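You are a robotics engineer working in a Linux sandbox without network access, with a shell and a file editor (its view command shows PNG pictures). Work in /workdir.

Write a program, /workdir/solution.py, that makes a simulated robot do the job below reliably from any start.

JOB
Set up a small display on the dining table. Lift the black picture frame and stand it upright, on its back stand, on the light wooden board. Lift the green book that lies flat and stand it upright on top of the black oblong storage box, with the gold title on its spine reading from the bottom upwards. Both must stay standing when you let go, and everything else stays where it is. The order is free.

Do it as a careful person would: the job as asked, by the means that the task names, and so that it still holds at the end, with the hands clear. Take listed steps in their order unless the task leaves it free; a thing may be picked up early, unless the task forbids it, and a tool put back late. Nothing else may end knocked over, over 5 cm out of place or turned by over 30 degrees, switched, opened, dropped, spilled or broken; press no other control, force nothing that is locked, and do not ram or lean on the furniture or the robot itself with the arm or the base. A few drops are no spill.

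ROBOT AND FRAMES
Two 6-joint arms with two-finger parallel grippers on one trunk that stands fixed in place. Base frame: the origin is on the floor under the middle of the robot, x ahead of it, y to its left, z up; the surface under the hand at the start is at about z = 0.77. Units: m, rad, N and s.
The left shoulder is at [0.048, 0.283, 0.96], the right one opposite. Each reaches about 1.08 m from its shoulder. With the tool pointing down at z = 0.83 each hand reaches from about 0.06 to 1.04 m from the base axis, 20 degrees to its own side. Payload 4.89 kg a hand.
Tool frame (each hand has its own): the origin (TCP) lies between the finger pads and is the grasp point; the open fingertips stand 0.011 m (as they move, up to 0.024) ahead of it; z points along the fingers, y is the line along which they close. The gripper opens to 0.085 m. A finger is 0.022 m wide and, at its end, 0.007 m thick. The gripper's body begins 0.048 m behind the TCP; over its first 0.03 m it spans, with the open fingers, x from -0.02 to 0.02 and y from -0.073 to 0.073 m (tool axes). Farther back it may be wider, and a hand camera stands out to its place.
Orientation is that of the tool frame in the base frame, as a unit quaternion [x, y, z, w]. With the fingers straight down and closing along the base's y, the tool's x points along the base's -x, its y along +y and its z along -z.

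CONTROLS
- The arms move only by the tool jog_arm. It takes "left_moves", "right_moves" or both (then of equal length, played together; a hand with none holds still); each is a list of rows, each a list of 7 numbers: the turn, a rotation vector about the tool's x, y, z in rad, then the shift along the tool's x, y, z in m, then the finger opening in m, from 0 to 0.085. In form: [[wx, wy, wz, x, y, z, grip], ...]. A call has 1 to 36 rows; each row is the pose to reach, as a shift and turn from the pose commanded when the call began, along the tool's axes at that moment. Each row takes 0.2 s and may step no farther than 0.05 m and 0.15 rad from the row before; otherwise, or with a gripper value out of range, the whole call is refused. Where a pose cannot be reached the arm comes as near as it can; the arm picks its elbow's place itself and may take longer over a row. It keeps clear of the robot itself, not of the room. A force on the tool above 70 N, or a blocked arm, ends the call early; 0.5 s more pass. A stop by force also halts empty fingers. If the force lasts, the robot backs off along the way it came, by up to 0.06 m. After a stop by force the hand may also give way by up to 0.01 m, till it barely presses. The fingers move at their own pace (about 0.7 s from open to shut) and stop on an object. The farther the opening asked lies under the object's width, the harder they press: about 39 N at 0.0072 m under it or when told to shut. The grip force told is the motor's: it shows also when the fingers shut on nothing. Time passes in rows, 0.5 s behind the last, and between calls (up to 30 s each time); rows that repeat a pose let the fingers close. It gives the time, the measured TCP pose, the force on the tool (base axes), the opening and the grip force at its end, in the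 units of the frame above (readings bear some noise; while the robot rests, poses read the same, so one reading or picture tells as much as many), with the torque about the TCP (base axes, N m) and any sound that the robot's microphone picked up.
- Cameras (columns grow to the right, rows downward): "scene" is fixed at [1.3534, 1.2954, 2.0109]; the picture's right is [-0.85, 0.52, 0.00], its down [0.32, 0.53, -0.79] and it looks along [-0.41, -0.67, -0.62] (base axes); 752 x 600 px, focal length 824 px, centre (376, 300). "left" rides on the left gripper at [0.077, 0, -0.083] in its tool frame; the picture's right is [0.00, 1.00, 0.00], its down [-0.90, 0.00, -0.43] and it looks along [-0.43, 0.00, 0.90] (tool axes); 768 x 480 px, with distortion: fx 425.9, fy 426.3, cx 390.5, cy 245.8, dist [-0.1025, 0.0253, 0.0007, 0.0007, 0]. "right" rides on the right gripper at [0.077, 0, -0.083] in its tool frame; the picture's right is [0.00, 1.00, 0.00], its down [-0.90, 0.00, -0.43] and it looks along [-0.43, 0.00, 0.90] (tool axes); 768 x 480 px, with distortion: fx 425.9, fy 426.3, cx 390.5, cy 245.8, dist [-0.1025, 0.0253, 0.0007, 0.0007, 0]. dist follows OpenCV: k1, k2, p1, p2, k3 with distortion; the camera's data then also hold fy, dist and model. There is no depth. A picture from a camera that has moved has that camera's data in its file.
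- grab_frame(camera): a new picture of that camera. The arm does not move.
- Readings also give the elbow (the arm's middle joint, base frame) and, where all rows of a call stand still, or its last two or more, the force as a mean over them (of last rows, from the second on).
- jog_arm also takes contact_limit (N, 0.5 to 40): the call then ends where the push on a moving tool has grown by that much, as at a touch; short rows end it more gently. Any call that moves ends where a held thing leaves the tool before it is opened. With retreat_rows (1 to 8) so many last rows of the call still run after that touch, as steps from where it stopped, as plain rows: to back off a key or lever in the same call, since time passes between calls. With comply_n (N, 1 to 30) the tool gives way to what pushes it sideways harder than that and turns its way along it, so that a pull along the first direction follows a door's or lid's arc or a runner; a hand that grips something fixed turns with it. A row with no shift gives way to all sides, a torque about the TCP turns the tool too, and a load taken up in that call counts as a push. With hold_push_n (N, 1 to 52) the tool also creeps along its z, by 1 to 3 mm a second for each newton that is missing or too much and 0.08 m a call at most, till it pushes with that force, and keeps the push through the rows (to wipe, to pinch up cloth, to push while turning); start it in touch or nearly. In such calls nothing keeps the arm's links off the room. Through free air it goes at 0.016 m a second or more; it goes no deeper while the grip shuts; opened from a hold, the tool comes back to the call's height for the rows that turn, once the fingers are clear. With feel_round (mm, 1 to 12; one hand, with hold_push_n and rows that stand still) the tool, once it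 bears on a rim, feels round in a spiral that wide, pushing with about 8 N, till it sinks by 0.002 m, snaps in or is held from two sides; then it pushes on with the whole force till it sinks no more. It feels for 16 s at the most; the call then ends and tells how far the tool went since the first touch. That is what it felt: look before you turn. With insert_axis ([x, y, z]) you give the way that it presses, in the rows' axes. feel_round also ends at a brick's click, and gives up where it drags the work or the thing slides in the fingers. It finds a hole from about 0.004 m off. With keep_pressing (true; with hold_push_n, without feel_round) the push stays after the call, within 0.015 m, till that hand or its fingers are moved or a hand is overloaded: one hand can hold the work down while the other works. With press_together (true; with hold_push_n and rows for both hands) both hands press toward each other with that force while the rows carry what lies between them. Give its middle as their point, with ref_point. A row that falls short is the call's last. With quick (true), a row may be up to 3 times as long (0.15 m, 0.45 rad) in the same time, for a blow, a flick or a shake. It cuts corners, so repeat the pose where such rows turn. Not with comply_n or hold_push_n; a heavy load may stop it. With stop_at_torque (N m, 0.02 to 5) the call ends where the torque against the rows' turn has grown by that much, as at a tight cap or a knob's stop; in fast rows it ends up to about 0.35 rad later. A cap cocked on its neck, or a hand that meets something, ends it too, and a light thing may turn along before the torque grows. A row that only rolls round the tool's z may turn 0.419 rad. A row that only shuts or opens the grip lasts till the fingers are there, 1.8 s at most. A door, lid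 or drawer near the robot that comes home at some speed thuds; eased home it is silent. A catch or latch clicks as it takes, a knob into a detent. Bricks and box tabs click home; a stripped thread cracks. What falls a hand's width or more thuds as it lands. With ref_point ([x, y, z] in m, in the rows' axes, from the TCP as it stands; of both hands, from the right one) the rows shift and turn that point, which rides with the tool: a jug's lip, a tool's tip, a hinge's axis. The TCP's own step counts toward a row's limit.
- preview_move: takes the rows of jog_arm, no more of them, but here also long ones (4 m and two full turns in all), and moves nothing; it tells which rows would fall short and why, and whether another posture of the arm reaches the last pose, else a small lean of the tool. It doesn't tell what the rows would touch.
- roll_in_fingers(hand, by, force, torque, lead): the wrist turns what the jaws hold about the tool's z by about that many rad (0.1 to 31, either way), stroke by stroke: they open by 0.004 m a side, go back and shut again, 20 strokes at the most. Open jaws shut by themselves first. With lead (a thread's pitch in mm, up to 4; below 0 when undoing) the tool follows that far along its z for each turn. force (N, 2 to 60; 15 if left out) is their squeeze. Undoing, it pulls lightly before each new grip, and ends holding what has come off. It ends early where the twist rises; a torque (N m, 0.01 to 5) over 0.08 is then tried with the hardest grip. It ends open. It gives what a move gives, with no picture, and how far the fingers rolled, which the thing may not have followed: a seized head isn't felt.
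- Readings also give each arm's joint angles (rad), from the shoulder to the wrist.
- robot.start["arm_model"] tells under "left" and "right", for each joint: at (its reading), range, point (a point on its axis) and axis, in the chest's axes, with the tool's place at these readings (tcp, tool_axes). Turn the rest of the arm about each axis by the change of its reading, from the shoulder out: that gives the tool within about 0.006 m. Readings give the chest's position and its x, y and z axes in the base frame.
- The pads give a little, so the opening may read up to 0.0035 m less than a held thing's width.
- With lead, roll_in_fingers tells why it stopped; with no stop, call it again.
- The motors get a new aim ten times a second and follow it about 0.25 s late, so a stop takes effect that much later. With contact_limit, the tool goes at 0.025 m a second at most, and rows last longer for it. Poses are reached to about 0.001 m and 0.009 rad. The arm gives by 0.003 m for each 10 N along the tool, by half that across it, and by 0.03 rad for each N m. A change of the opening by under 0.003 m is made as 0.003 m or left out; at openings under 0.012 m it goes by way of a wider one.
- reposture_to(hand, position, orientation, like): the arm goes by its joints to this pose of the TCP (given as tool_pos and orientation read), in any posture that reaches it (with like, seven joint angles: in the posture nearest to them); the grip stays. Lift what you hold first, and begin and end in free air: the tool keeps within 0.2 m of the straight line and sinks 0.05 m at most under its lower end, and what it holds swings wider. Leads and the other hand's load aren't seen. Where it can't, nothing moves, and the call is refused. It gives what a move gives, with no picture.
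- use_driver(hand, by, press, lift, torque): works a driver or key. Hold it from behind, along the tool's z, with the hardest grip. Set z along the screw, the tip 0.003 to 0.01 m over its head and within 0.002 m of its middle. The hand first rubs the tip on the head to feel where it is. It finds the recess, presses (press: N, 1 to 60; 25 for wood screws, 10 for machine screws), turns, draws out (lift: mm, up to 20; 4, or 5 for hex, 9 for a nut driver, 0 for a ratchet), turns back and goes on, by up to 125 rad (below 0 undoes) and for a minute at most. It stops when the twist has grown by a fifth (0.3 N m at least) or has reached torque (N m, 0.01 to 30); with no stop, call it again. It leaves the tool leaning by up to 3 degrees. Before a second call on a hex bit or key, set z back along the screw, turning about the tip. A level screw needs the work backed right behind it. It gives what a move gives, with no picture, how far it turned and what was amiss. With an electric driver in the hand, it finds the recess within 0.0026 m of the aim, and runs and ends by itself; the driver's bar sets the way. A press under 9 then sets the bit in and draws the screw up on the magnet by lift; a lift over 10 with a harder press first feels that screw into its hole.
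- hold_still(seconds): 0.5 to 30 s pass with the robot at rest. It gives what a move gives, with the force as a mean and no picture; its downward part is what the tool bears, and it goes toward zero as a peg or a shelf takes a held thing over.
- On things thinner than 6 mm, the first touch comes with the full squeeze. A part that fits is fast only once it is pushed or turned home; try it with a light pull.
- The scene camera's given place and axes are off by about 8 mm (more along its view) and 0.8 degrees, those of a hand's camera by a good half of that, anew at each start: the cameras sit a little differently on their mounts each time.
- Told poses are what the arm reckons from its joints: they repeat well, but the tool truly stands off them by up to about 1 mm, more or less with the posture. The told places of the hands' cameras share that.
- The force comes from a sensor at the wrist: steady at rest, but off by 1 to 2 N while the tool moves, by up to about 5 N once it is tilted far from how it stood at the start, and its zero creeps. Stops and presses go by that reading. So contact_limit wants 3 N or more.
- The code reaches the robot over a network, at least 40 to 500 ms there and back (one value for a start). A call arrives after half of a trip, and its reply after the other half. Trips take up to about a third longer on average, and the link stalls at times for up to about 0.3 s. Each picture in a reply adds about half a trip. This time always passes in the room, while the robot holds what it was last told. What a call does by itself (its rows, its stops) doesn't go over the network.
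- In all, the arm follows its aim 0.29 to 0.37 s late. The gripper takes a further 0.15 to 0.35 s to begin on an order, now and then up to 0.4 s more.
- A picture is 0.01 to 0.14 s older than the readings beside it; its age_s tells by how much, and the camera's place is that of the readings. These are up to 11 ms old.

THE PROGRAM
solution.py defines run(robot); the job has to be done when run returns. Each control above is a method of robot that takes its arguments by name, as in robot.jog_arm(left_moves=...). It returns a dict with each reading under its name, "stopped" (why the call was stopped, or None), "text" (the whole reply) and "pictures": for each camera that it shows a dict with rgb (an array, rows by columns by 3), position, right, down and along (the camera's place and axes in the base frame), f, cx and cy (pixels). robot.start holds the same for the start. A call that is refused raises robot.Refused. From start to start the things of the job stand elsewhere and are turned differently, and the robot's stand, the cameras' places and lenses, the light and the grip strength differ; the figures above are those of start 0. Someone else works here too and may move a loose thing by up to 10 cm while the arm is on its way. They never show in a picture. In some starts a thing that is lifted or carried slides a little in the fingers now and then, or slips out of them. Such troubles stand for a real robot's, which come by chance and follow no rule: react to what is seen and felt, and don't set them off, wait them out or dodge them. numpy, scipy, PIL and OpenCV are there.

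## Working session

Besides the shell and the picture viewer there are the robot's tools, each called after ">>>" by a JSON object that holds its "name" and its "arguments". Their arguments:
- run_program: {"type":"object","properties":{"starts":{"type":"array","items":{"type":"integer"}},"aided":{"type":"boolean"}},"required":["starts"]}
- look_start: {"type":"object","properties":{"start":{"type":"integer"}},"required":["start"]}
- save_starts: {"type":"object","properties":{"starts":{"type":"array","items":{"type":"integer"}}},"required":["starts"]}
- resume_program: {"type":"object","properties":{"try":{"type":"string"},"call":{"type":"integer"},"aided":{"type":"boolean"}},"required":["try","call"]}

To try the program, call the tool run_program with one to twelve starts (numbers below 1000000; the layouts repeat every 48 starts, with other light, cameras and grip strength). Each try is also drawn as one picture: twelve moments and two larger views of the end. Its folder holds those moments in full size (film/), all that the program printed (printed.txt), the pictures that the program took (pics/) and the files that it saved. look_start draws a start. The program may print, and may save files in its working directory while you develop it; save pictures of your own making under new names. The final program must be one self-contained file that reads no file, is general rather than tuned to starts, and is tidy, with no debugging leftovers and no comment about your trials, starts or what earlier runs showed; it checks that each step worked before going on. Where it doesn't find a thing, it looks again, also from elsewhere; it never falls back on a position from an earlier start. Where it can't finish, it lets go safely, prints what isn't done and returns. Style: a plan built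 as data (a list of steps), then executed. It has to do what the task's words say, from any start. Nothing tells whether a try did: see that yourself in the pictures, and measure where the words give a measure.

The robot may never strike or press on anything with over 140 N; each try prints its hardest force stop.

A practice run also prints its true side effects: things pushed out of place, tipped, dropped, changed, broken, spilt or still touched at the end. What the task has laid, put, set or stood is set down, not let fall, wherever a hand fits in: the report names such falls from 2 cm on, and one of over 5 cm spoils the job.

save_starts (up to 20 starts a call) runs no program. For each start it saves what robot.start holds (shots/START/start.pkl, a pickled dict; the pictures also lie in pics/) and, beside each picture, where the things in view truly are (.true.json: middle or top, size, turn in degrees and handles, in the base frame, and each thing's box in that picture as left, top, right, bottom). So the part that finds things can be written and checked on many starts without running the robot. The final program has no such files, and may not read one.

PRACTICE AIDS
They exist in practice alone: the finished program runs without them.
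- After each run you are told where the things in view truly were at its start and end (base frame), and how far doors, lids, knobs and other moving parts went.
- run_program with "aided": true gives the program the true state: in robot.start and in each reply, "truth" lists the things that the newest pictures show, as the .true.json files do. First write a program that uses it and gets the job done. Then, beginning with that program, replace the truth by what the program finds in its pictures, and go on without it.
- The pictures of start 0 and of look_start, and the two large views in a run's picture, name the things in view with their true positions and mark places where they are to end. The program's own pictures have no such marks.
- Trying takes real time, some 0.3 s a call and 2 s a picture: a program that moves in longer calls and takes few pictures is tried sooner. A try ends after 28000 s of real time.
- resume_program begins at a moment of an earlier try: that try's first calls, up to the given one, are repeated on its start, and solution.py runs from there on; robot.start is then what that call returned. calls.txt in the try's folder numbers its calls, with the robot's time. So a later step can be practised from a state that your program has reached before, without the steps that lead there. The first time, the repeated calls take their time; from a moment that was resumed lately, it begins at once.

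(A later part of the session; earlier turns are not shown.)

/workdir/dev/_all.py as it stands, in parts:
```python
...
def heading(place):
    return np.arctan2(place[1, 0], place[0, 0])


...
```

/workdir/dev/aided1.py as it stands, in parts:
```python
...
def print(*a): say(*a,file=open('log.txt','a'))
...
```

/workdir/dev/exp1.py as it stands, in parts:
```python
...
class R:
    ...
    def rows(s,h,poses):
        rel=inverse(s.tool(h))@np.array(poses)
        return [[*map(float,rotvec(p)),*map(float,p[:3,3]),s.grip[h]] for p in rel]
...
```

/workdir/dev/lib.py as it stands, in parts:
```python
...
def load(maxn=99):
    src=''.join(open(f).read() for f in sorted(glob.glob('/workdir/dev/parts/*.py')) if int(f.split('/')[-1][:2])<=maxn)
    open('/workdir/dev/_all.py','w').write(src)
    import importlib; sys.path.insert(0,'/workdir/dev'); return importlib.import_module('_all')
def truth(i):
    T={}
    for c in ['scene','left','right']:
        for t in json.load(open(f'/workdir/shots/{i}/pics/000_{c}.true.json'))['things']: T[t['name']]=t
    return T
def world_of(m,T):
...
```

```bash
cd /workdir && cat dev/aided1.py dev/lib.py dev/t2.py dev/t3.py
```

```text
import pickle
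say=print
def print(*a): say(*a,file=open('log.txt','a'))
np.set_printoptions(precision=3,suppress=True,linewidth=170)
MOUNT=pose(np.array([[0,-0.9026,-0.4305],[1,0,0],[0,-0.4305,0.9026]]),(0.077,0,-0.083))
def aimed(eye,target):
    z=unit(np.array(target,float)-eye); x=unit(np.cross(UP,z))
    return pose(np.stack([x,np.cross(z,x),z],1),eye)
POSTS={'right':((0.30,-0.40,1.50),(0.76,-0.14,0.8)),'left':((0.30,0.42,1.50),(0.70,-0.08,0.8))}
class Work:
    def __init__(s,robot):
        s.rig=Rig(robot); s.world={}; s.log=[]; s.update(robot.start['truth'])
    def update(s,T):
        W=s.world
        for t in T:
            n=t['name'];a=np.radians(t['yaw']); old=dict(W)
            if n=='standing picture': W['frame']=standing(*t['centre'][:2],t['foot_top_z'][0],a)@shift((0,-0.05,0))
            if n=='board': W['board']=standing(*t['top'][:2],0.77,a)
            if n=='black storage box': W['box']=standing(*t['centre'][:2],0.77,a)
            if n=='tea canister': W['canister']=standing(*t['centre'][:2],0.77,0)
            if n=='book':
                if t['tilt']>45: W['book']=shift(t['centre'])@pose(np.array([[0,0,-1],[1,0,0],[0,-1,0.]]))@shift((0,0,-0.1))
                else: W['book']=shift(t['centre'])@turn(UP,a+np.pi/2)@shift((0,0,-0.1))
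            if n in ('board','black storage box','tea canister') or not s.log or s.log[-1]['tag'].split()[-1] in ('survey','waiting','spine','done'):
                for k in old:
                    if gap(old[k],W[k])[0]>0.005: say('MOVED',k,s.rig.reading['clock'],old[k][:2,3],W[k][:2,3],s.log[-1]['tag'] if s.log else '')
    def look(s,tag):
        pics={}; T={}
        for c in ('scene','left','right'):
            rep=s.rig.robot.grab_frame(camera=c); p=dict(rep['pictures'][c]); p['rgb']=cv2.imencode('.png',p['rgb'])[1]; pics[c]=p
            for t in rep['truth']: T[t['name']]=t
        s.update(T.values())
        s.log.append(dict(tag=tag,pictures=pics,truth=T,reading={k:v for k,v in s.rig.reading.items() if k not in('pictures','truth','text')},grip=getattr(s,'grip',None)))
        pickle.dump(s.log,open('looks.pkl','wb'))
        print('look',tag,s.rig.reading['clock'],[(n[:5],t['centre'],t['yaw'],t['tilt']) for n,t in T.items() if n in('book','standing picture')])
    def show(s,h,tag):
        l=s.rig.reading; print(' ',tag,l['clock'],l['stopped'],'p',l[h+'_tool_pos'],'F',l[h+'_force'],'T',l[h+'_wrist_torque'],'w',l[h+'_gripper_width'],l[h+'_grasp_force'])
    def travel(s,h,q):
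        for _ in range(3):
            way=Planner(s.rig,s.world,h,None).space().route(s.rig.joints(h),q)
            if way is None: raise Trouble('no route')
            st=s.rig.follow(h,np.array(way[1:]),BRISK)
            if not st: return
            say('travel stopped',st,s.rig.joints(h),np.array(way))
        raise Trouble('travel')
    def post(s,h,eye,target):
        s.travel(h,s.rig.arms[h].joints((aimed(eye,target)@inverse(MOUNT))[None],1)[0])
    def job(s,h,name,base):
        rig=s.rig; key=None
        for k in range(4):
            P=Planner(rig,s.world,h,name); pick=P.plan(key)
            if pick is None: raise Trouble('no pick')
            key=pick.key
            if k and gap(rig.tool(h),P.arm.tool(pick.enter[0]))[0]<0.015 and np.abs(rig.joints(h)-pick.enter[0]).max()<0.3: break
            print('pick',key,pick.narrow); s.travel(h,pick.enter[0]); s.look(name+' waiting')
        st=rig.follow(h,pick.enter,GENTLE,contact_limit=6); s.show(h,'entered')
        if st: raise Trouble(st)
        s.look(name+' entered')
        if pick.tip is not None:
            rig.set_fingers(h,pick.narrow+0.004,4); s.show(h,'narrow')
            rig.go(h,pick.tip,GENTLE); s.show(h,'tipped'); s.look(name+' tipped')
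        rig.set_fingers(h,0.0,6); s.show(h,'closed'); s.grip=grip=pick.grip
        if rig.width(h)<0.015: raise Trouble('empty')
        way,goal=P.carry(rig.tool(h),grip,pick.bend)
        rig.go(h,way[:5],GENTLE); s.show(h,'lifted'); s.look(name+' lifted')
        b0=s.world[base].copy()
        st=rig.follow(h,way[5:],CARRY); s.show(h,'carried'); s.look(name+' carried')
        if st: raise Trouble(st)
        if gap(b0,s.world[base])[0]>0.005:
            way,goal=P.carry(rig.tool(h),grip,1); rig.go(h,way,CARRY); s.look(name+' carried')
        st=rig.follow(h,rig.straight(h,raised(goal@grip,-0.015)),Pace(0.004,0.04),contact_limit=9); s.show(h,'lowered'); say(name,pick.key,'dz %.3f'%(rig.tool(h)[2,3]-(goal@grip)[2,3]))
        s.look(name+' lowered')
        rig.set_fingers(h,OPEN,8); s.show(h,'opened'); s.grip=None
        rig.go(h,P.leaves(rig.tool(h),1),CARRY); s.look(name+' left')
        s.post(h,*POSTS[h]); s.look(name+' done')
def run(robot):
    w=Work(robot); rig=w.rig
    for h in POSTS: w.post(h,*POSTS[h])
    w.look('survey')
    for h,name,base in (('right','frame','board'),('left','book','box')):
        if name=='book':
            c=middle('book',w.world['book']); w.post('left',c+(0,0.27,0.22),c+(0,0.05,0)); w.look('spine')
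        for attempt in range(3):
            try:
                w.job(h,name,base); break
            except Trouble as e:
                print('TROUBLE',e); say('TROUBLE',name,rig.reading['clock'],rig.reading[h+'_tool_pos'],str(e)[:90]); print(rig.reading['text']); rig.feel('left'); w.grip=None; w.look('trouble')
                t=w.log[-1]['truth'].get('book' if name=='book' else 'standing picture'); say(t and (t['centre'],t['tilt']))
                if not t or (name=='frame' and t['tilt']>5) or (name=='book' and t['centre'][2]<0.92): return
                rig.set_fingers(h,OPEN,4)
                try: rig.follow(h,rig.straight(h,backed(rig.tool(h),0.04)),GENTLE)
                except Trouble: pass
import sys,pickle,glob,json,time
import numpy as np
np.set_printoptions(precision=3,suppress=True,linewidth=170)
def load(maxn=99):
    src=''.join(open(f).read() for f in sorted(glob.glob('/workdir/dev/parts/*.py')) if int(f.split('/')[-1][:2])<=maxn)
    open('/workdir/dev/_all.py','w').write(src)
    import importlib; sys.path.insert(0,'/workdir/dev'); return importlib.import_module('_all')
def truth(i):
    T={}
    for c in ['scene','left','right']:
        for t in json.load(open(f'/workdir/shots/{i}/pics/000_{c}.true.json'))['things']: T[t['name']]=t
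    return T
def world_of(m,T):
    W={}
    for n,t in T.items():
        a=np.radians(t['yaw'])
        if n=='standing picture': W['frame']=m.standing(*t['centre'][:2],t['foot_top_z'][0],a)@m.shift((0,-0.05,0))
        if n=='board': W['board']=m.standing(*t['top'][:2],0.77,a)
        if n=='black storage box': W['box']=m.standing(*t['centre'][:2],0.77,a)
        if n=='tea canister': W['canister']=m.standing(*t['centre'][:2],0.77,0)
        if n=='book':
            if t['tilt']>45: W['book']=m.shift(t['centre'])@m.pose(np.array([[0,0,-1],[1,0,0],[0,-1,0.]]))@m.shift((0,0,-0.1))
            else: W['book']=m.shift(t['centre'])@m.turn(m.UP,a+np.pi/2)@m.shift((0,0,-0.1))
    return W
class FakeRobot:
    def __init__(s,i): s.start=pickle.load(open(f'/workdir/shots/{i}/start.pkl','rb'))
def setq(m,rig,h,q):
    from scipy.spatial.transform import Rotation
    T=rig.arms[h].tool(q); rig.reading=dict(rig.reading); rig.reading[h+'_joint angles']=np.insert(q,2,0); rig.reading[h+'_tool_pos']=T[:3,3]; rig.reading[h+'_orientation']=Rotation.from_matrix(T[:3,:3]).as_quat()
import sys; sys.path.insert(0,'/workdir/dev')
from lib import *
m=load(40)
for i in range(36):
    rig=m.Rig(FakeRobot(i)); W=world_of(m,truth(i))
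    setq(m,rig,'left',np.array([-0.1,-0.4,1.3,1.1,1.57,0]))
    P=m.Planner(rig,W,'right','frame'); t=time.time(); p=P.frame_plan(None)
    if p is None: print(i,'none',len(list(P.frame_picks())),time.time()-t); continue
    tool=P.arm.tool((p.enter if p.tip is None else p.tip)[-1]); way,goal=P.frame_carry(tool,p.grip,14)
    F=tool@m.inverse(p.grip)
    print(i,p.key,p.narrow,'tilt %.0f'%np.degrees(np.arccos(min(1,F[2,2]))),'q3min %.2f'%min(way[:,2].min(),p.enter[:,2].min()),len(way),'zmax %.2f'%P.arm.tool(way)[:,2,3].max(),'%.1fs'%(time.time()-t))
import sys; sys.path.insert(0,'/workdir/dev')
from lib import *
m=load(40)
for i in range(0,36):
    rig=m.Rig(FakeRobot(i)); W=world_of(m,truth(i))
    setq(m,rig,'right',np.array([-0.1,-0.4,1.3,1.1,1.57,0]))
    W['frame']=W['board']@m.shift((0,-0.05,0.02))
    P=m.Planner(rig,W,'left','book'); t=time.time(); p=P.book_plan(None)
    if p is None: print(i,'none',time.time()-t); continue
    tool=P.arm.tool(p.enter[-1]); way,goal=P.book_carry(tool,p.grip,-1)
    B=P.arm.tool(way)@m.inverse(p.grip)
    rel=m.inverse(W['box'])@goal
    t1=time.time(); r=P.space().route(rig.joints('left'),p.enter[0])
    print(i,p.key,'off',rel[:2,3],'%.0f'%np.degrees(m.heading(rel)),'q3min %.2f'%way[:,2].min(),len(way),'jump %.2f'%np.abs(np.diff(way,axis=0)).max(),'zmax %.2f'%P.arm.tool(way)[:,2,3].max(),'lvl %.3f'%np.abs(B[:,2,0]).max(),'%.1fs'%(t1-t), r and len(r),'%.1f'%(time.time()-t1))
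```

```bash
cd /workdir && ls runs/007_start4 runs/007_start4/film runs/007_start4/pics && cat runs/007_start4/log.txt && cat runs/007_start4/printed.txt && cat runs/007_start4/calls.txt | cut -c1-200
```

```text
runs/007_start4:
calls.txt
film
film.png
log.txt
looks.pkl
pics
printed.txt
solution.py

runs/007_start4/film:
00_0s.png
01_7s.png
02_8s.png
03_15s.png
04_16s.png
05_22s.png
06_22s.png
07_31s.png
08_31s.png
09_37s.png
10_42s.png
11_44s.png

runs/007_start4/pics:
000_left.json
000_left.png
000_right.json
000_right.png
000_scene.json
000_scene.png
004_scene.json
004_scene.png
005_left.json
005_left.png
006_right.json
006_right.png
009_scene.json
009_scene.png
010_left.json
010_left.png
011_right.json
011_right.png
014_scene.json
014_scene.png
015_left.json
015_left.png
016_right.json
016_right.png
020_scene.json
020_scene.png
021_left.json
021_left.png
022_right.json
022_right.png
027_scene.json
027_scene.png
028_left.json
028_left.png
029_right.json
029_right.png
look survey 7.2 [('stand', [0.999, -0.147, 0.935], 150.0, 0), ('book', [0.52, 0.13, 0.933], -179.0, 90)]
pick (-30, 1, 26) 0.05400000000000003
look frame waiting 15.3 [('stand', [0.999, -0.147, 0.935], 150.0, 0), ('book', [0.52, 0.13, 0.933], -179.0, 90)]
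  entered 21.8 None p [1.0239, -0.1036, 1.0793] F [-1.5, 3.1, -1.1] T [-0.38, -0.31, -0.31] w 0.0853 0.1
look frame entered 21.8 [('stand', [0.999, -0.147, 0.935], 150.0, 0), ('book', [0.52, 0.13, 0.933], -179.0, 90)]
  narrow 27.2 None p [1.0239, -0.1037, 1.0792] F [-1.6, 3.0, -1.2] T [-0.37, -0.32, -0.3] w 0.058 0.0
  tipped 30.5 None p [0.9853, -0.1705, 1.097] F [-1.0, 4.4, 0.4] T [-0.4, -0.21, -0.19] w 0.0585 1.6
look frame tipped 30.5 [('stand', [0.983, -0.174, 0.943], 150.0, 11), ('book', [0.52, 0.13, 0.933], -179.0, 90)]
  closed 37.0 None p [0.9846, -0.1713, 1.0982] F [0.3, 3.0, 3.4] T [-0.21, -0.35, -0.12] w 0.022 38.0
TROUBLE the right arm stopped: stopped in row 9 (right hand): the held thing left the tool; the commanded pose is now the measured one
clock: 40.1
left_tool_pos: [0.3615, 0.3434, 1.4431]
left_orientation: [0.428, 0.892, -0.063, 0.134]
left_force: [0.6, -0.8, -0.2]
left_wrist_torque: [0.09, 0.09, 0.03]
left_gripper_width: 0.0853
left_grasp_force: 0.1
left_joint angles: [-0.463, -0.307, 0.0, 0.995, 0.754, 1.281, -1.347]
left_elbow: [-0.0521, 0.357, 1.3651]
right_tool_pos: [0.9846, -0.1711, 1.146]
right_orientation: [0.918, -0.279, 0.279, -0.045]
right_force: [-1.4, 1.9, -0.5]
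right_wrist_torque: [-0.27, -0.23, -0.14]
right_gripper_width: 0.0045
right_grasp_force: 1.5
right_joint angles: [0.162, 1.084, 0.0, 0.127, 1.763, 1.73, -2.433]
right_elbow: [0.4289, -0.3518, 1.1591]
right joints allow a turn about the tool's z of: [5.411, -0.524]
chest position: [-0.0, -0.0001, 0.9602]
chest axes: [[1.0, 0.0, 0.0], [0.0, 1.0, 0.0], [0.0, 0.0, 1.0]]
stopped in row 9 (right hand): the held thing left the tool; the commanded pose is now the measured one
look trouble 41.6 [('stand', [1.153, 0.064, 0.831], 144.0, 90), ('book', [0.52, 0.13, 0.933], -179.0, 90)]
TROUBLE frame 40.1 [0.9846, -0.1711, 1.146] the right arm stopped: stopped in row 9 (right hand): the held thing left the tool; the co
MOVED box 41.6 [0.919 0.251] [0.9   0.281] frame tipped
([1.153, 0.064, 0.831], 90)
1 3.5 s jog_arm
2 7.2 s jog_arm
3 7.7 s grab_frame
4 8.4 s grab_frame
5 9.1 s grab_frame
6 15.3 s jog_arm
7 15.7 s grab_frame
8 16.4 s grab_frame
9 17.0 s grab_frame
10 21.8 s jog_arm
11 22.3 s grab_frame
12 23.0 s grab_frame
13 23.6 s grab_frame
14 27.2 s jog_arm
15 30.5 s jog_arm
16 31.0 s grab_frame
17 31.6 s grab_frame
18 32.3 s grab_frame
19 37.0 s jog_arm
20 40.1 s jog_arm
21 41.6 s hold_still
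22 42.0 s grab_frame
23 42.6 s grab_frame
24 43.2 s grab_frame
```

```bash
cd /workdir && for s in 7 3; do echo == $s; cat runs/007_start$s/log.txt | cut -c1-260; done; echo == 005_0; cat runs/005_start0/log.txt | cut -c1-260 | head -40
```

```text
== 7
look survey 6.4 [('stand', [0.926, -0.146, 0.935], -77.0, 0), ('book', [0.57, 0.18, 0.933], -179.0, 90)]
pick (0, 1, 10) 0.03800000000000001
look frame waiting 11.6 [('stand', [0.926, -0.146, 0.935], -77.0, 0), ('book', [0.57, 0.18, 0.933], -179.0, 90)]
  entered 16.6 None p [0.8769, -0.1571, 1.0794] F [-0.1, -0.2, -0.1] T [0.02, -0.01, -0.01] w 0.0852 0.0
look frame entered 16.6 [('stand', [0.926, -0.146, 0.935], -77.0, 0), ('book', [0.57, 0.18, 0.933], -179.0, 90)]
  narrow 20.0 None p [0.8768, -0.157, 1.0795] F [0.3, -0.4, 0.1] T [0.04, 0.05, -0.02] w 0.042 0.1
  tipped 21.8 None p [0.8515, -0.1636, 1.0787] F [0.5, 0.1, 0.0] T [-0.01, 0.04, -0.01] w 0.042 0.4
look frame tipped 21.8 [('stand', [0.917, -0.148, 0.938], -77.0, 3), ('book', [0.57, 0.18, 0.933], -179.0, 90)]
  closed 25.4 None p [0.8511, -0.1639, 1.0788] F [0.2, -0.1, -0.3] T [0.02, 0.01, -0.03] w 0.0219 28.3
TROUBLE the right arm stopped: stopped in row 8 (right hand): the held thing left the tool; the commanded pose is now the measured one
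clock: 27.6
left_tool_pos: [0.3611, 0.3436, 1.4428]
left_orientation: [0.428, 0.891, -0.065, 0.132]
left_force: [-0.9, 0.8, 0.9]
left_wrist_torque: [-0.11, -0.12, 0.0]
left_gripper_width: 0.0852
left_grasp_force: 0.1
left_joint angles: [-0.466, -0.305, 0.0, 0.993, 0.749, 1.279, -1.353]
left_elbow: [-0.0509, 0.3562, 1.365]
right_tool_pos: [0.8511, -0.1639, 1.1294]
right_orientation: [0.622, 0.782, 0.035, 0.026]
right_force: [0.0, 0.2, -0.7]
right_wrist_torque: [-0.03, -0.01, -0.03]
right_gripper_width: 0.01
right_grasp_force: 1.9
right_joint angles: [0.148, 0.897, 0.0, 0.318, 1.302, 1.562, 1.492]
right_elbow: [0.3871, -0.3638, 1.2251]
right joints allow a turn about the tool's z of: [1.571, -4.538]
chest position: [0.0, -0.0, 0.96]
chest axes: [[1.0, 0.0, -0.0001], [0.0, 1.0, 0.0], [0.0001, 0.0, 1.0]]
stopped in row 8 (right hand): the held thing left the tool; the commanded pose is now the measured one
look trouble 28.7 [('stand', [0.926, -0.146, 0.935], -77.0, 0), ('book', [0.57, 0.18, 0.933], -179.0, 90)]
pick (0, 1, 10) 0.03800000000000001
look frame waiting 33.9 [('stand', [0.926, -0.146, 0.935], -77.0, 0), ('book', [0.57, 0.18, 0.933], -179.0, 90)]
  entered 38.7 None p [0.8775, -0.1569, 1.0793] F [-0.3, 0.0, -0.1] T [-0.01, -0.05, -0.03] w 0.0848 0.1
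look frame entered 38.7 [('stand', [0.926, -0.146, 0.935], -77.0, 0), ('book', [0.57, 0.18, 0.933], -179.0, 90)]
  narrow 42.1 None p [0.8775, -0.1569, 1.0793] F [-0.2, -0.1, -0.3] T [0.01, -0.03, -0.02] w 0.042 0.1
  tipped 43.8 None p [0.8509, -0.1631, 1.0788] F [0.7, 0.2, -0.3] T [-0.01, 0.07, -0.03] w 0.042 0.5
look frame tipped 43.8 [('stand', [0.917, -0.148, 0.938], -77.0, 3), ('book', [0.57, 0.18, 0.933], -179.0, 90)]
  closed 47.2 None p [0.851, -0.1632, 1.0787] F [0.8, 0.2, -0.6] T [-0.03, 0.1, -0.04] w 0.0219 28.5
  lifted 49.6 None p [0.8507, -0.1632, 1.1286] F [0.2, -0.2, -7.9] T [0.02, 0.12, -0.02] w 0.0219 28.7
look frame lifted 49.6 [('stand', [0.911, -0.149, 0.989], -77.0, 5), ('book', [0.57, 0.18, 0.933], -179.0, 90)]
  carried 55.7 None p [0.4453, -0.2262, 1.1277] F [0.4, 0.0, -6.9] T [-0.01, 0.08, 0.0] w 0.0219 29.1
look frame carried 55.7 [('stand', [0.457, -0.179, 0.977], -15.0, 1), ('book', [0.57, 0.18, 0.933], -179.0, 90)]
  lowered 58.6 stopped in row 9 (right hand): the force on the tool changed by as much as was asked; the commanded pose now lies on the row's line, as far along as the tool got p [0.4455, -0.2267, 1.1055] F [-0.5, -0.4, -5.9] T [-0.05, -0.06, -0.02] w 0.0219 2
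look frame lowered 58.6 [('stand', [0.458, -0.179, 0.955], -15.0, 0), ('book', [0.57, 0.18, 0.933], -179.0, 90)]
  opened 62.8 None p [0.4447, -0.2259, 1.1054] F [0.2, 0.1, -0.4] T [-0.01, 0.02, -0.01] w 0.0852 0.0
look frame left 65.2 [('stand', [0.458, -0.18, 0.955], -15.0, 0), ('book', [0.57, 0.18, 0.933], -179.0, 90)]
look frame done 68.6 [('stand', [0.458, -0.18, 0.955], -15.0, 0), ('book', [0.57, 0.18, 0.933], -179.0, 90)]
look spine 72.3 [('stand', [0.458, -0.18, 0.955], -15.0, 0), ('book', [0.57, 0.18, 0.933], -179.0, 90)]
pick (10, 1) None
look book waiting 81.1 [('stand', [0.458, -0.18, 0.955], -15.0, 0), ('book', [0.57, 0.18, 0.933], -179.0, 90)]
  entered 85.2 None p [0.4909, 0.1791, 0.9333] F [-0.5, -0.4, 3.7] T [-0.04, 0.45, 0.16] w 0.0852 0.1
look book entered 85.2 [('stand', [0.458, -0.18, 0.955], -15.0, 0), ('book', [0.57, 0.18, 0.933], -179.0, 90)]
  closed 89.2 None p [0.4907, 0.1792, 0.9328] F [-0.7, -0.1, 4.2] T [-0.06, 0.46, 0.12] w 0.026 28.4
  lifted 92.2 None p [0.4908, 0.1793, 0.9727] F [0.0, -1.1, -1.7] T [-0.03, 0.84, 0.26] w 0.026 28.8
look book lifted 92.2 [('stand', [0.458, -0.18, 0.955], -15.0, 0), ('book', [0.57, 0.18, 0.972], 169.0, 90)]
  carried 106.8 None p [0.8911, 0.2747, 1.1025] F [0.1, 0.7, -4.7] T [-0.11, -0.02, -0.01] w 0.026 28.9
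look book carried 106.8 [('stand', [0.458, -0.18, 0.955], -15.0, 0), ('book', [0.892, 0.275, 1.023], 71.0, 1)]
  lowered 110.2 stopped in row 11 (left hand): the force on the tool changed by as much as was asked; the commanded pose now lies on the row's line, as far along as the tool got p [0.8905, 0.2747, 1.0746] F [-0.2, 0.6, -2.3] T [-0.11, -0.11, 0.01] w 0.026 28.4
look book lowered 110.2 [('stand', [0.458, -0.18, 0.955], -15.0, 0), ('book', [0.891, 0.275, 0.995], 71.0, 1)]
  opened 114.7 None p [0.8905, 0.2747, 1.0747] F [-0.4, 0.7, 0.6] T [-0.09, -0.06, 0.01] w 0.0852 0.1
look book left 117.1 [('stand', [0.458, -0.18, 0.955], -15.0, 0), ('book', [0.891, 0.276, 0.995], 71.0, 0)]
look book done 121.8 [('stand', [0.458, -0.18, 0.955], -15.0, 0), ('book', [0.891, 0.276, 0.995], 71.0, 0)]
== 3
look survey 6.2 [('stand', [0.929, -0.293, 0.935], -163.0, 0), ('book', [0.57, 0.18, 0.933], -179.0, 90)]
pick (-15, 1, 0) None
look frame waiting 14.2 [('stand', [0.929, -0.293, 0.935], -163.0, 0), ('book', [0.57, 0.18, 0.933], -179.0, 90)]
  entered 19.2 None p [0.915, -0.2457, 1.0796] F [-1.5, 0.6, 1.0] T [-0.09, -0.17, -0.03] w 0.0853 0.1
look frame entered 19.2 [('stand', [0.929, -0.293, 0.935], -163.0, 0), ('book', [0.57, 0.18, 0.933], -179.0, 90)]
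  closed 23.8 None p [0.9147, -0.2452, 1.0795] F [-0.5, 0.4, 0.9] T [-0.02, -0.1, -0.01] w 0.0221 24.6
  lifted 27.0 None p [0.9151, -0.2452, 1.1283] F [-1.6, 0.6, -5.4] T [-0.06, -0.14, -0.02] w 0.0221 24.6
look frame lifted 27.0 [('stand', [0.93, -0.294, 0.945], -163.0, 0), ('book', [0.57, 0.18, 0.933], -179.0, 90)]
  carried 32.9 stopped in row 22 (right hand): the held thing left the tool; the commanded pose is now the measured one p [0.7061, -0.2084, 1.1304] F [-0.7, 1.0, 1.8] T [-0.24, -0.08, -0.05] w 0.0 20.0
look frame carried 32.9 [('stand', [0.783, -0.231, 0.935], -109.0, 0), ('book', [0.57, 0.18, 0.933], -179.0, 90)]
TROUBLE stopped in row 22 (right hand): the held thing left the tool; the commanded pose is now the measured one
clock: 32.9
left_tool_pos: [0.361, 0.3433, 1.4425]
left_orientation: [0.428, 0.892, -0.064, 0.132]
left_force: [-0.5, -0.5, -0.2]
left_wrist_torque: [0.06, -0.07, 0.03]
left_gripper_width: 0.0853
left_grasp_force: 0.1
left_joint angles: [-0.461, -0.305, 0.0, 0.995, 0.752, 1.283, -1.346]
left_elbow: [-0.0521, 0.3569, 1.3647]
right_tool_pos: [0.7061, -0.2084, 1.1304]
right_orientation: [0.758, 0.638, 0.103, -0.083]
right_force: [-0.7, 1.0, 1.8]
right_wrist_torque: [-0.24, -0.08, -0.05]
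right_gripper_width: 0.0
right_grasp_force: 20.0
right_joint angles: [0.024, 0.351, 0.0, 1.223, 1.63, 1.312, 1.773]
right_elbow: [0.206, -0.409, 1.3591]
right joints allow a turn about the tool's z of: [1.222, -4.712]
chest position: [-0.0001, -0.0001, 0.9602]
chest axes: [[1.0, 0.0, 0.0001], [0.0, 1.0, -0.0001], [-0.0001, 0.0001, 1.0]]
stopped in row 22 (right hand): the held thing left the tool; the commanded pose is now the measured one
look trouble 35.1 [('stand', [0.783, -0.231, 0.935], -109.0, 0), ('book', [0.57, 0.18, 0.933], -179.0, 90)]
pick (0, 1, 0) None
look frame waiting 43.0 [('stand', [0.783, -0.231, 0.935], -109.0, 0), ('book', [0.57, 0.18, 0.933], -179.0, 90)]
  entered 48.2 None p [0.7356, -0.2146, 1.0789] F [-0.8, 0.9, 0.1] T [-0.11, -0.11, 0.0] w 0.0848 0.1
look frame entered 48.2 [('stand', [0.783, -0.231, 0.935], -109.0, 0), ('book', [0.57, 0.18, 0.933], -179.0, 90)]
  closed 52.9 None p [0.7357, -0.2147, 1.079] F [-0.2, 0.6, 0.4] T [-0.09, -0.09, 0.13] w 0.0221 24.3
  lifted 56.0 None p [0.7357, -0.2147, 1.1272] F [-0.7, 0.9, -7.3] T [-0.15, -0.07, 0.0] w 0.0221 24.3
look frame lifted 56.0 [('stand', [0.783, -0.224, 0.955], -109.0, 3), ('book', [0.57, 0.18, 0.933], -179.0, 90)]
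  carried 63.6 None p [0.569, -0.1851, 1.1306] F [-0.3, 1.4, -5.1] T [-0.09, 0.03, -0.04] w 0.0221 24.7
look frame carried 63.6 [('stand', [0.56, -0.134, 0.96], -1.0, 2), ('book', [0.57, 0.18, 0.933], -179.0, 90)]
  lowered 66.0 stopped in row 4 (right hand): the force on the tool changed by as much as was asked; the commanded pose now lies on the row's line, as far along as the tool got p [0.5688, -0.1851, 1.1297] F [-0.5, 0.9, -7.0] T [-0.14, -0.06, 0.0] w 0.0221 25.2
look frame lowered 66.0 [('stand', [0.559, -0.135, 0.959], -1.0, 1), ('book', [0.57, 0.18, 0.933], -179.0, 90)]
  opened 71.8 None p [0.5686, -0.1851, 1.1302] F [-0.9, 1.3, 0.1] T [-0.19, -0.13, 0.0] w 0.0853 0.1
look frame left 74.3 [('stand', [0.557, -0.134, 0.955], -1.0, 0), ('book', [0.57, 0.18, 0.933], -179.0, 90)]
look frame done 78.2 [('stand', [0.557, -0.134, 0.955], -1.0, 0), ('book', [0.57, 0.18, 0.933], -179.0, 90)]
look spine 82.7 [('stand', [0.557, -0.134, 0.955], -1.0, 0), ('book', [0.57, 0.18, 0.933], -179.0, 90)]
pick (5, 1) None
look book waiting 92.2 [('stand', [0.557, -0.134, 0.955], -1.0, 0), ('book', [0.57, 0.18, 0.933], -179.0, 90)]
  entered 97.0 None p [0.4903, 0.18, 0.9331] F [3.1, -0.9, 5.4] T [-0.08, 0.83, 0.21] w 0.0853 0.1
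look book entered 97.0 [('stand', [0.557, -0.134, 0.955], -1.0, 0), ('book', [0.57, 0.18, 0.933], -179.0, 90)]
  closed 101.9 None p [0.4902, 0.1799, 0.9332] F [3.4, -0.7, 5.4] T [-0.23, 0.79, 0.16] w 0.026 24.8
  lifted 105.0 None p [0.4903, 0.1798, 0.9725] F [4.1, -0.3, -0.4] T [-0.07, 1.16, 0.15] w 0.026 24.3
look book lifted 105.0 [('stand', [0.557, -0.134, 0.955], -1.0, 0), ('book', [0.571, 0.18, 0.972], 88.0, 90)]
  carried 119.0 None p [0.8373, 0.1996, 1.1031] F [-0.1, -0.3, -6.3] T [0.06, -0.05, 0.01] w 0.026 24.9
look book carried 119.0 [('stand', [0.557, -0.134, 0.955], -1.0, 0), ('book', [0.838, 0.2, 1.002], 123.0, 1)]
  lowered 122.0 stopped in row 6 (left hand): the force on the tool changed by as much as was asked; the commanded pose now lies on the row's line, as far along as the tool got p [0.8373, 0.1997, 1.0965] F [0.2, 0.4, -4.5] T [-0.1, 0.14, -0.01] w 0.026 24.9
look book lowered 122.0 [('stand', [0.557, -0.134, 0.955], -1.0, 0), ('book', [0.838, 0.2, 0.995], 123.0, 0)]
  opened 126.4 None p [0.8373, 0.1996, 1.0969] F [-0.1, -0.1, -0.4] T [0.02, -0.01, -0.01] w 0.0848 0.2
look book left 129.2 [('stand', [0.557, -0.134, 0.955], -1.0, 0), ('book', [0.837, 0.201, 0.995], 123.0, 0)]
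look book done 134.5 [('stand', [0.557, -0.134, 0.955], -1.0, 0), ('book', [0.837, 0.201, 0.995], 123.0, 0)]
== 005_0cat: runs/005_start0/log.txt: No such file or directory
```

```bash
cd /workdir && python dev/t2.py && python - <<'E'
import sys; sys.path.insert(0,'/workdir/dev')
from lib import *
m=load(40)
for i in range(36):
    W=world_of(m,truth(i)); F=W['frame']; S=np.array([0.048,-0.283,0.96])
    r=(S-F[:3,3]); print(i,F[:2,3],'yaw %.0f'%np.degrees(m.heading(F)),'dist %.2f'%np.hypot(*r[:2]),'u %.2f n %.2f'%(r@F[:3,0],r@F[:3,1]),'board',W['board'][:2,3],'%.0f'%np.degrees(m.heading(W['board'])),'box',W['box'][:2,3],'%.0f'%np.degrees(m.heading(W['box'])))
E
```

```text
0 (-30, 1, 0) None tilt 0 q3min 0.38 36 zmax 1.13 0.3s
1 (5, 1, 0) None tilt 0 q3min 0.18 39 zmax 1.13 0.4s
2 (0, 1, 10) 0.03800000000000001 tilt 5 q3min 0.51 31 zmax 1.13 0.3s
3 (-15, 1, 0) None tilt 0 q3min 0.44 65 zmax 1.13 0.4s
4 (-30, 1, 26) 0.05400000000000003 tilt 14 q3min 0.13 55 zmax 1.15 0.6s
5 (0, 1, 0) None tilt 0 q3min 1.10 38 zmax 1.13 0.2s
6 (-15, 1, 10) 0.03800000000000001 tilt 5 q3min 0.12 48 zmax 1.14 0.3s
7 (0, 1, 10) 0.03800000000000001 tilt 5 q3min 0.16 39 zmax 1.13 0.3s
8 (0, 1, 18) 0.04400000000000002 tilt 8 q3min 0.52 26 zmax 1.13 0.2s
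9 (10, 1, 0) None tilt 0 q3min 0.41 35 zmax 1.13 0.1s
10 (37, -1, 34) 0.062000000000000034 tilt 17 q3min 0.21 47 zmax 1.15 0.6s
11 (30, -1, 18) 0.04600000000000002 tilt 11 q3min 0.24 36 zmax 1.14 0.3s
12 (0, 1, 0) None tilt 0 q3min 0.64 56 zmax 1.13 0.4s
13 (10, 1, 0) None tilt 0 q3min 0.25 56 zmax 1.13 0.3s
14 (-30, 1, 0) None tilt 0 q3min 0.27 40 zmax 1.13 0.2s
15 (0, 1, 0) None tilt 0 q3min 1.25 26 zmax 1.13 0.2s
16 none 6 0.9848506450653076
17 (-37, 1, 10) 0.03800000000000001 tilt 5 q3min 0.26 49 zmax 1.13 0.4s
18 none 16 1.1681973934173584
19 (0, 1, 0) None tilt 0 q3min 0.23 35 zmax 1.13 0.3s
20 (0, 1, 0) None tilt 0 q3min 0.47 40 zmax 1.13 0.2s
21 (0, 1, 26) 0.052000000000000025 tilt 14 q3min 0.50 32 zmax 1.15 0.3s
22 (15, 1, 0) None tilt 0 q3min 0.17 44 zmax 1.13 0.2s
23 (0, 1, 0) None tilt 0 q3min 1.17 40 zmax 1.13 0.3s
24 (-5, 1, 34) 0.06000000000000003 tilt 20 q3min 0.15 40 zmax 1.13 0.6s
25 (0, 1, 0) None tilt 0 q3min 0.99 36 zmax 1.13 0.2s
26 (0, 1, 0) None tilt 0 q3min 0.99 39 zmax 1.13 0.2s
27 (22, 1, 0) None tilt 0 q3min 0.50 45 zmax 1.13 0.2s
28 (0, 1, 0) None tilt 0 q3min 0.91 36 zmax 1.13 0.1s
29 (0, 1, 0) None tilt 0 q3min 0.98 39 zmax 1.13 0.1s
30 (0, 1, 0) None tilt 0 q3min 1.02 35 zmax 1.13 0.3s
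31 (-5, 1, 0) None tilt 0 q3min 0.35 40 zmax 1.13 0.2s
32 (0, 1, 0) None tilt 0 q3min 0.34 31 zmax 1.13 0.2s
33 (0, 1, 0) None tilt 0 q3min 0.69 30 zmax 1.13 0.2s
34 (0, 1, 10) 0.03800000000000001 tilt 5 q3min 0.33 30 zmax 1.14 0.2s
35 (0, 1, 34) 0.05800000000000003 tilt 17 q3min 0.53 36 zmax 1.15 0.5s
0 [ 0.856 -0.075] yaw -92 dist 0.83 u 0.24 n -0.80 board [ 0.545 -0.216] -40 box [0.881 0.292] 80
1 [ 0.86  -0.233] yaw 64 dist 0.81 u -0.40 n 0.71 board [ 0.472 -0.153] 0 box [0.9   0.209] 145
2 [ 0.855 -0.18 ] yaw -72 dist 0.81 u -0.15 n -0.80 board [ 0.618 -0.37 ] -105 box [0.831 0.177] -169
3 [ 0.914 -0.245] yaw -163 dist 0.87 u 0.84 n -0.22 board [ 0.57  -0.135] -1 box [0.837 0.2  ] -57
4 [ 1.024 -0.104] yaw 150 dist 0.99 u 0.76 n 0.64 board [ 0.524 -0.25 ] -144 box [0.919 0.251] -138
5 [ 0.72  -0.443] yaw -83 dist 0.69 u -0.24 n -0.65 board [ 0.458 -0.156] 163 box [0.803 0.229] 107
6 [ 0.86  -0.061] yaw 125 dist 0.84 u 0.28 n 0.79 board [ 0.416 -0.085] 27 box [0.77  0.316] -57
7 [ 0.877 -0.157] yaw -77 dist 0.84 u -0.06 n -0.84 board [ 0.458 -0.178] 165 box [0.891 0.275] -109
8 [ 0.886 -0.14 ] yaw -70 dist 0.85 u -0.15 n -0.84 board [ 0.625 -0.118] 135 box [0.844 0.252] -179
9 [ 0.875 -0.253] yaw 55 dist 0.83 u -0.50 n 0.66 board [ 0.501 -0.222] 3 box [0.746 0.263] -84
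10 [ 1.093 -0.263] yaw 51 dist 1.05 u -0.67 n 0.80 board [ 0.639 -0.334] -33 box [0.88 0.35] 176
11 [ 1.025 -0.282] yaw 66 dist 0.98 u -0.40 n 0.89 board [ 0.548 -0.354] -125 box [0.78  0.294] -32
12 [ 0.718 -0.046] yaw -137 dist 0.71 u 0.65 n -0.28 board [ 0.402 -0.11 ] 167 box [0.801 0.381] -22
13 [ 0.827 -0.136] yaw 91 dist 0.79 u -0.13 n 0.78 board [ 0.51  -0.198] -38 box [0.813 0.212] -140
14 [ 0.945 -0.121] yaw -126 dist 0.91 u 0.66 n -0.63 board [ 0.53  -0.265] -163 box [0.811 0.3  ] -55
15 [ 0.634 -0.193] yaw -93 dist 0.59 u 0.12 n -0.58 board [ 0.481 -0.275] 90 box [0.892 0.175] 89
16 [ 1.081 -0.259] yaw -6 dist 1.03 u -1.02 n -0.13 board [ 0.555 -0.363] 51 box [0.799 0.321] 113
17 [ 1.04  -0.353] yaw -135 dist 0.99 u 0.65 n -0.75 board [ 0.501 -0.096] -48 box [0.879 0.294] 154
18 [ 1.045 -0.251] yaw -166 dist 1.00 u 0.97 n -0.21 board [ 0.545 -0.117] -141 box [0.835 0.328] -174
19 [ 0.8   -0.118] yaw -116 dist 0.77 u 0.48 n -0.60 board [ 0.52  -0.277] -121 box [0.789 0.211] -154
20 [ 0.835 -0.347] yaw -87 dist 0.79 u -0.10 n -0.78 board [ 0.46  -0.083] 163 box [0.912 0.253] -72
21 [ 0.982 -0.306] yaw 102 dist 0.93 u 0.22 n 0.91 board [ 0.544 -0.25 ] 136 box [0.86  0.074] 180
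22 [ 0.939 -0.34 ] yaw 32 dist 0.89 u -0.73 n 0.52 board [ 0.501 -0.094] -24 box [0.926 0.195] 42
23 [ 0.701 -0.375] yaw -75 dist 0.66 u -0.26 n -0.61 board [ 0.406 -0.072] -60 box [0.85  0.377] 101
24 [ 0.998 -0.07 ] yaw -80 dist 0.97 u 0.05 n -0.97 board [ 0.575 -0.337] 99 box [0.856 0.31 ] -47
25 [ 0.749 -0.424] yaw -161 dist 0.71 u 0.62 n -0.36 board [ 0.484 -0.173] 44 box [0.851 0.234] 16
26 [ 0.749 -0.385] yaw -151 dist 0.71 u 0.56 n -0.43 board [ 0.521 -0.086] 76 box [0.966 0.295] -54
27 [ 0.919 -0.185] yaw -12 dist 0.88 u -0.83 n -0.28 board [ 0.444 -0.237] -90 box [0.886 0.316] -14
28 [ 0.764 -0.363] yaw -114 dist 0.72 u 0.22 n -0.69 board [ 0.461 -0.206] -110 box [0.802 0.19 ] 74
29 [ 0.747 -0.354] yaw -83 dist 0.70 u -0.16 n -0.69 board [ 0.492 -0.369] 176 box [0.866 0.31 ] -156
30 [ 0.737 -0.334] yaw -37 dist 0.69 u -0.58 n -0.37 board [ 0.402 -0.109] -161 box [0.834 0.402] 177
31 [ 0.874 -0.334] yaw -145 dist 0.83 u 0.65 n -0.52 board [ 0.482 -0.339] 97 box [0.833 0.263] 20
32 [ 0.767 -0.064] yaw 166 dist 0.75 u 0.64 n 0.39 board [ 0.603 -0.408] -34 box [0.805 0.233] 76
33 [ 0.789 -0.25 ] yaw -94 dist 0.74 u 0.09 n -0.74 board [ 0.547 -0.209] 106 box [0.828 0.278] 150
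34 [ 0.905 -0.342] yaw 88 dist 0.86 u 0.03 n 0.86 board [ 0.56  -0.309] 54 box [0.851 0.237] -114
35 [ 0.946 -0.056] yaw 113 dist 0.93 u 0.14 n 0.92 board [ 0.442 -0.13 ] 168 box [0.83  0.261] -6
```

View /workdir/runs/007_start4/film.png

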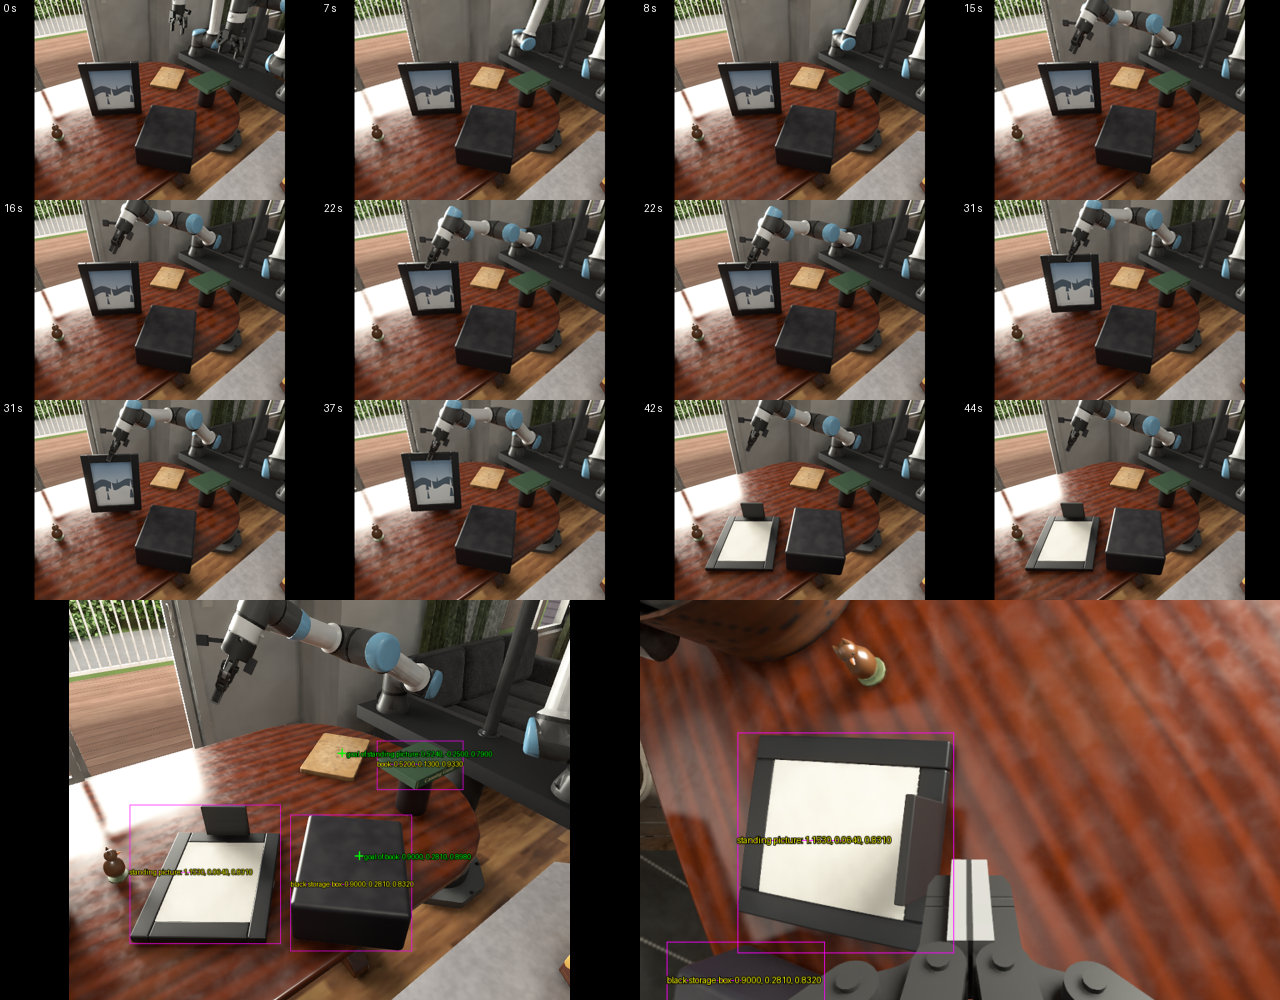

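```bash
cd /workdir && cat > dev/mont.py <<'E'
import pickle,cv2,numpy as np,sys,glob
def looks(run): return pickle.load(open(f'/workdir/runs/{run}/looks.pkl','rb'))
def img(p): return cv2.imdecode(p['rgb'],1)
def row(l,h=300):
    ims=[img(l['pictures'][c]) for c in ('scene','left','right')]
    return np.hstack([cv2.resize(i,(int(i.shape[1]*h/i.shape[0]),h),interpolation=cv2.INTER_AREA) for i in ims])
if __name__=='__main__':
    tag=sys.argv[1]; rows=[]
    for r in sys.argv[2:]:
        for l in looks(r):
            if l['tag']==tag: rows.append(row(l)); break
    cv2.imwrite('/workdir/dev/v.png',np.vstack(rows)[...,::-1])
E
python dev/mont.py survey 007_start0 007_start1 007_start2 007_start3 007_start6 && cp dev/v.png dev/v1.png && python dev/mont.py survey 007_start7 007_start8 007_start9 007_start11 007_start12
```

```text
(no output)
```

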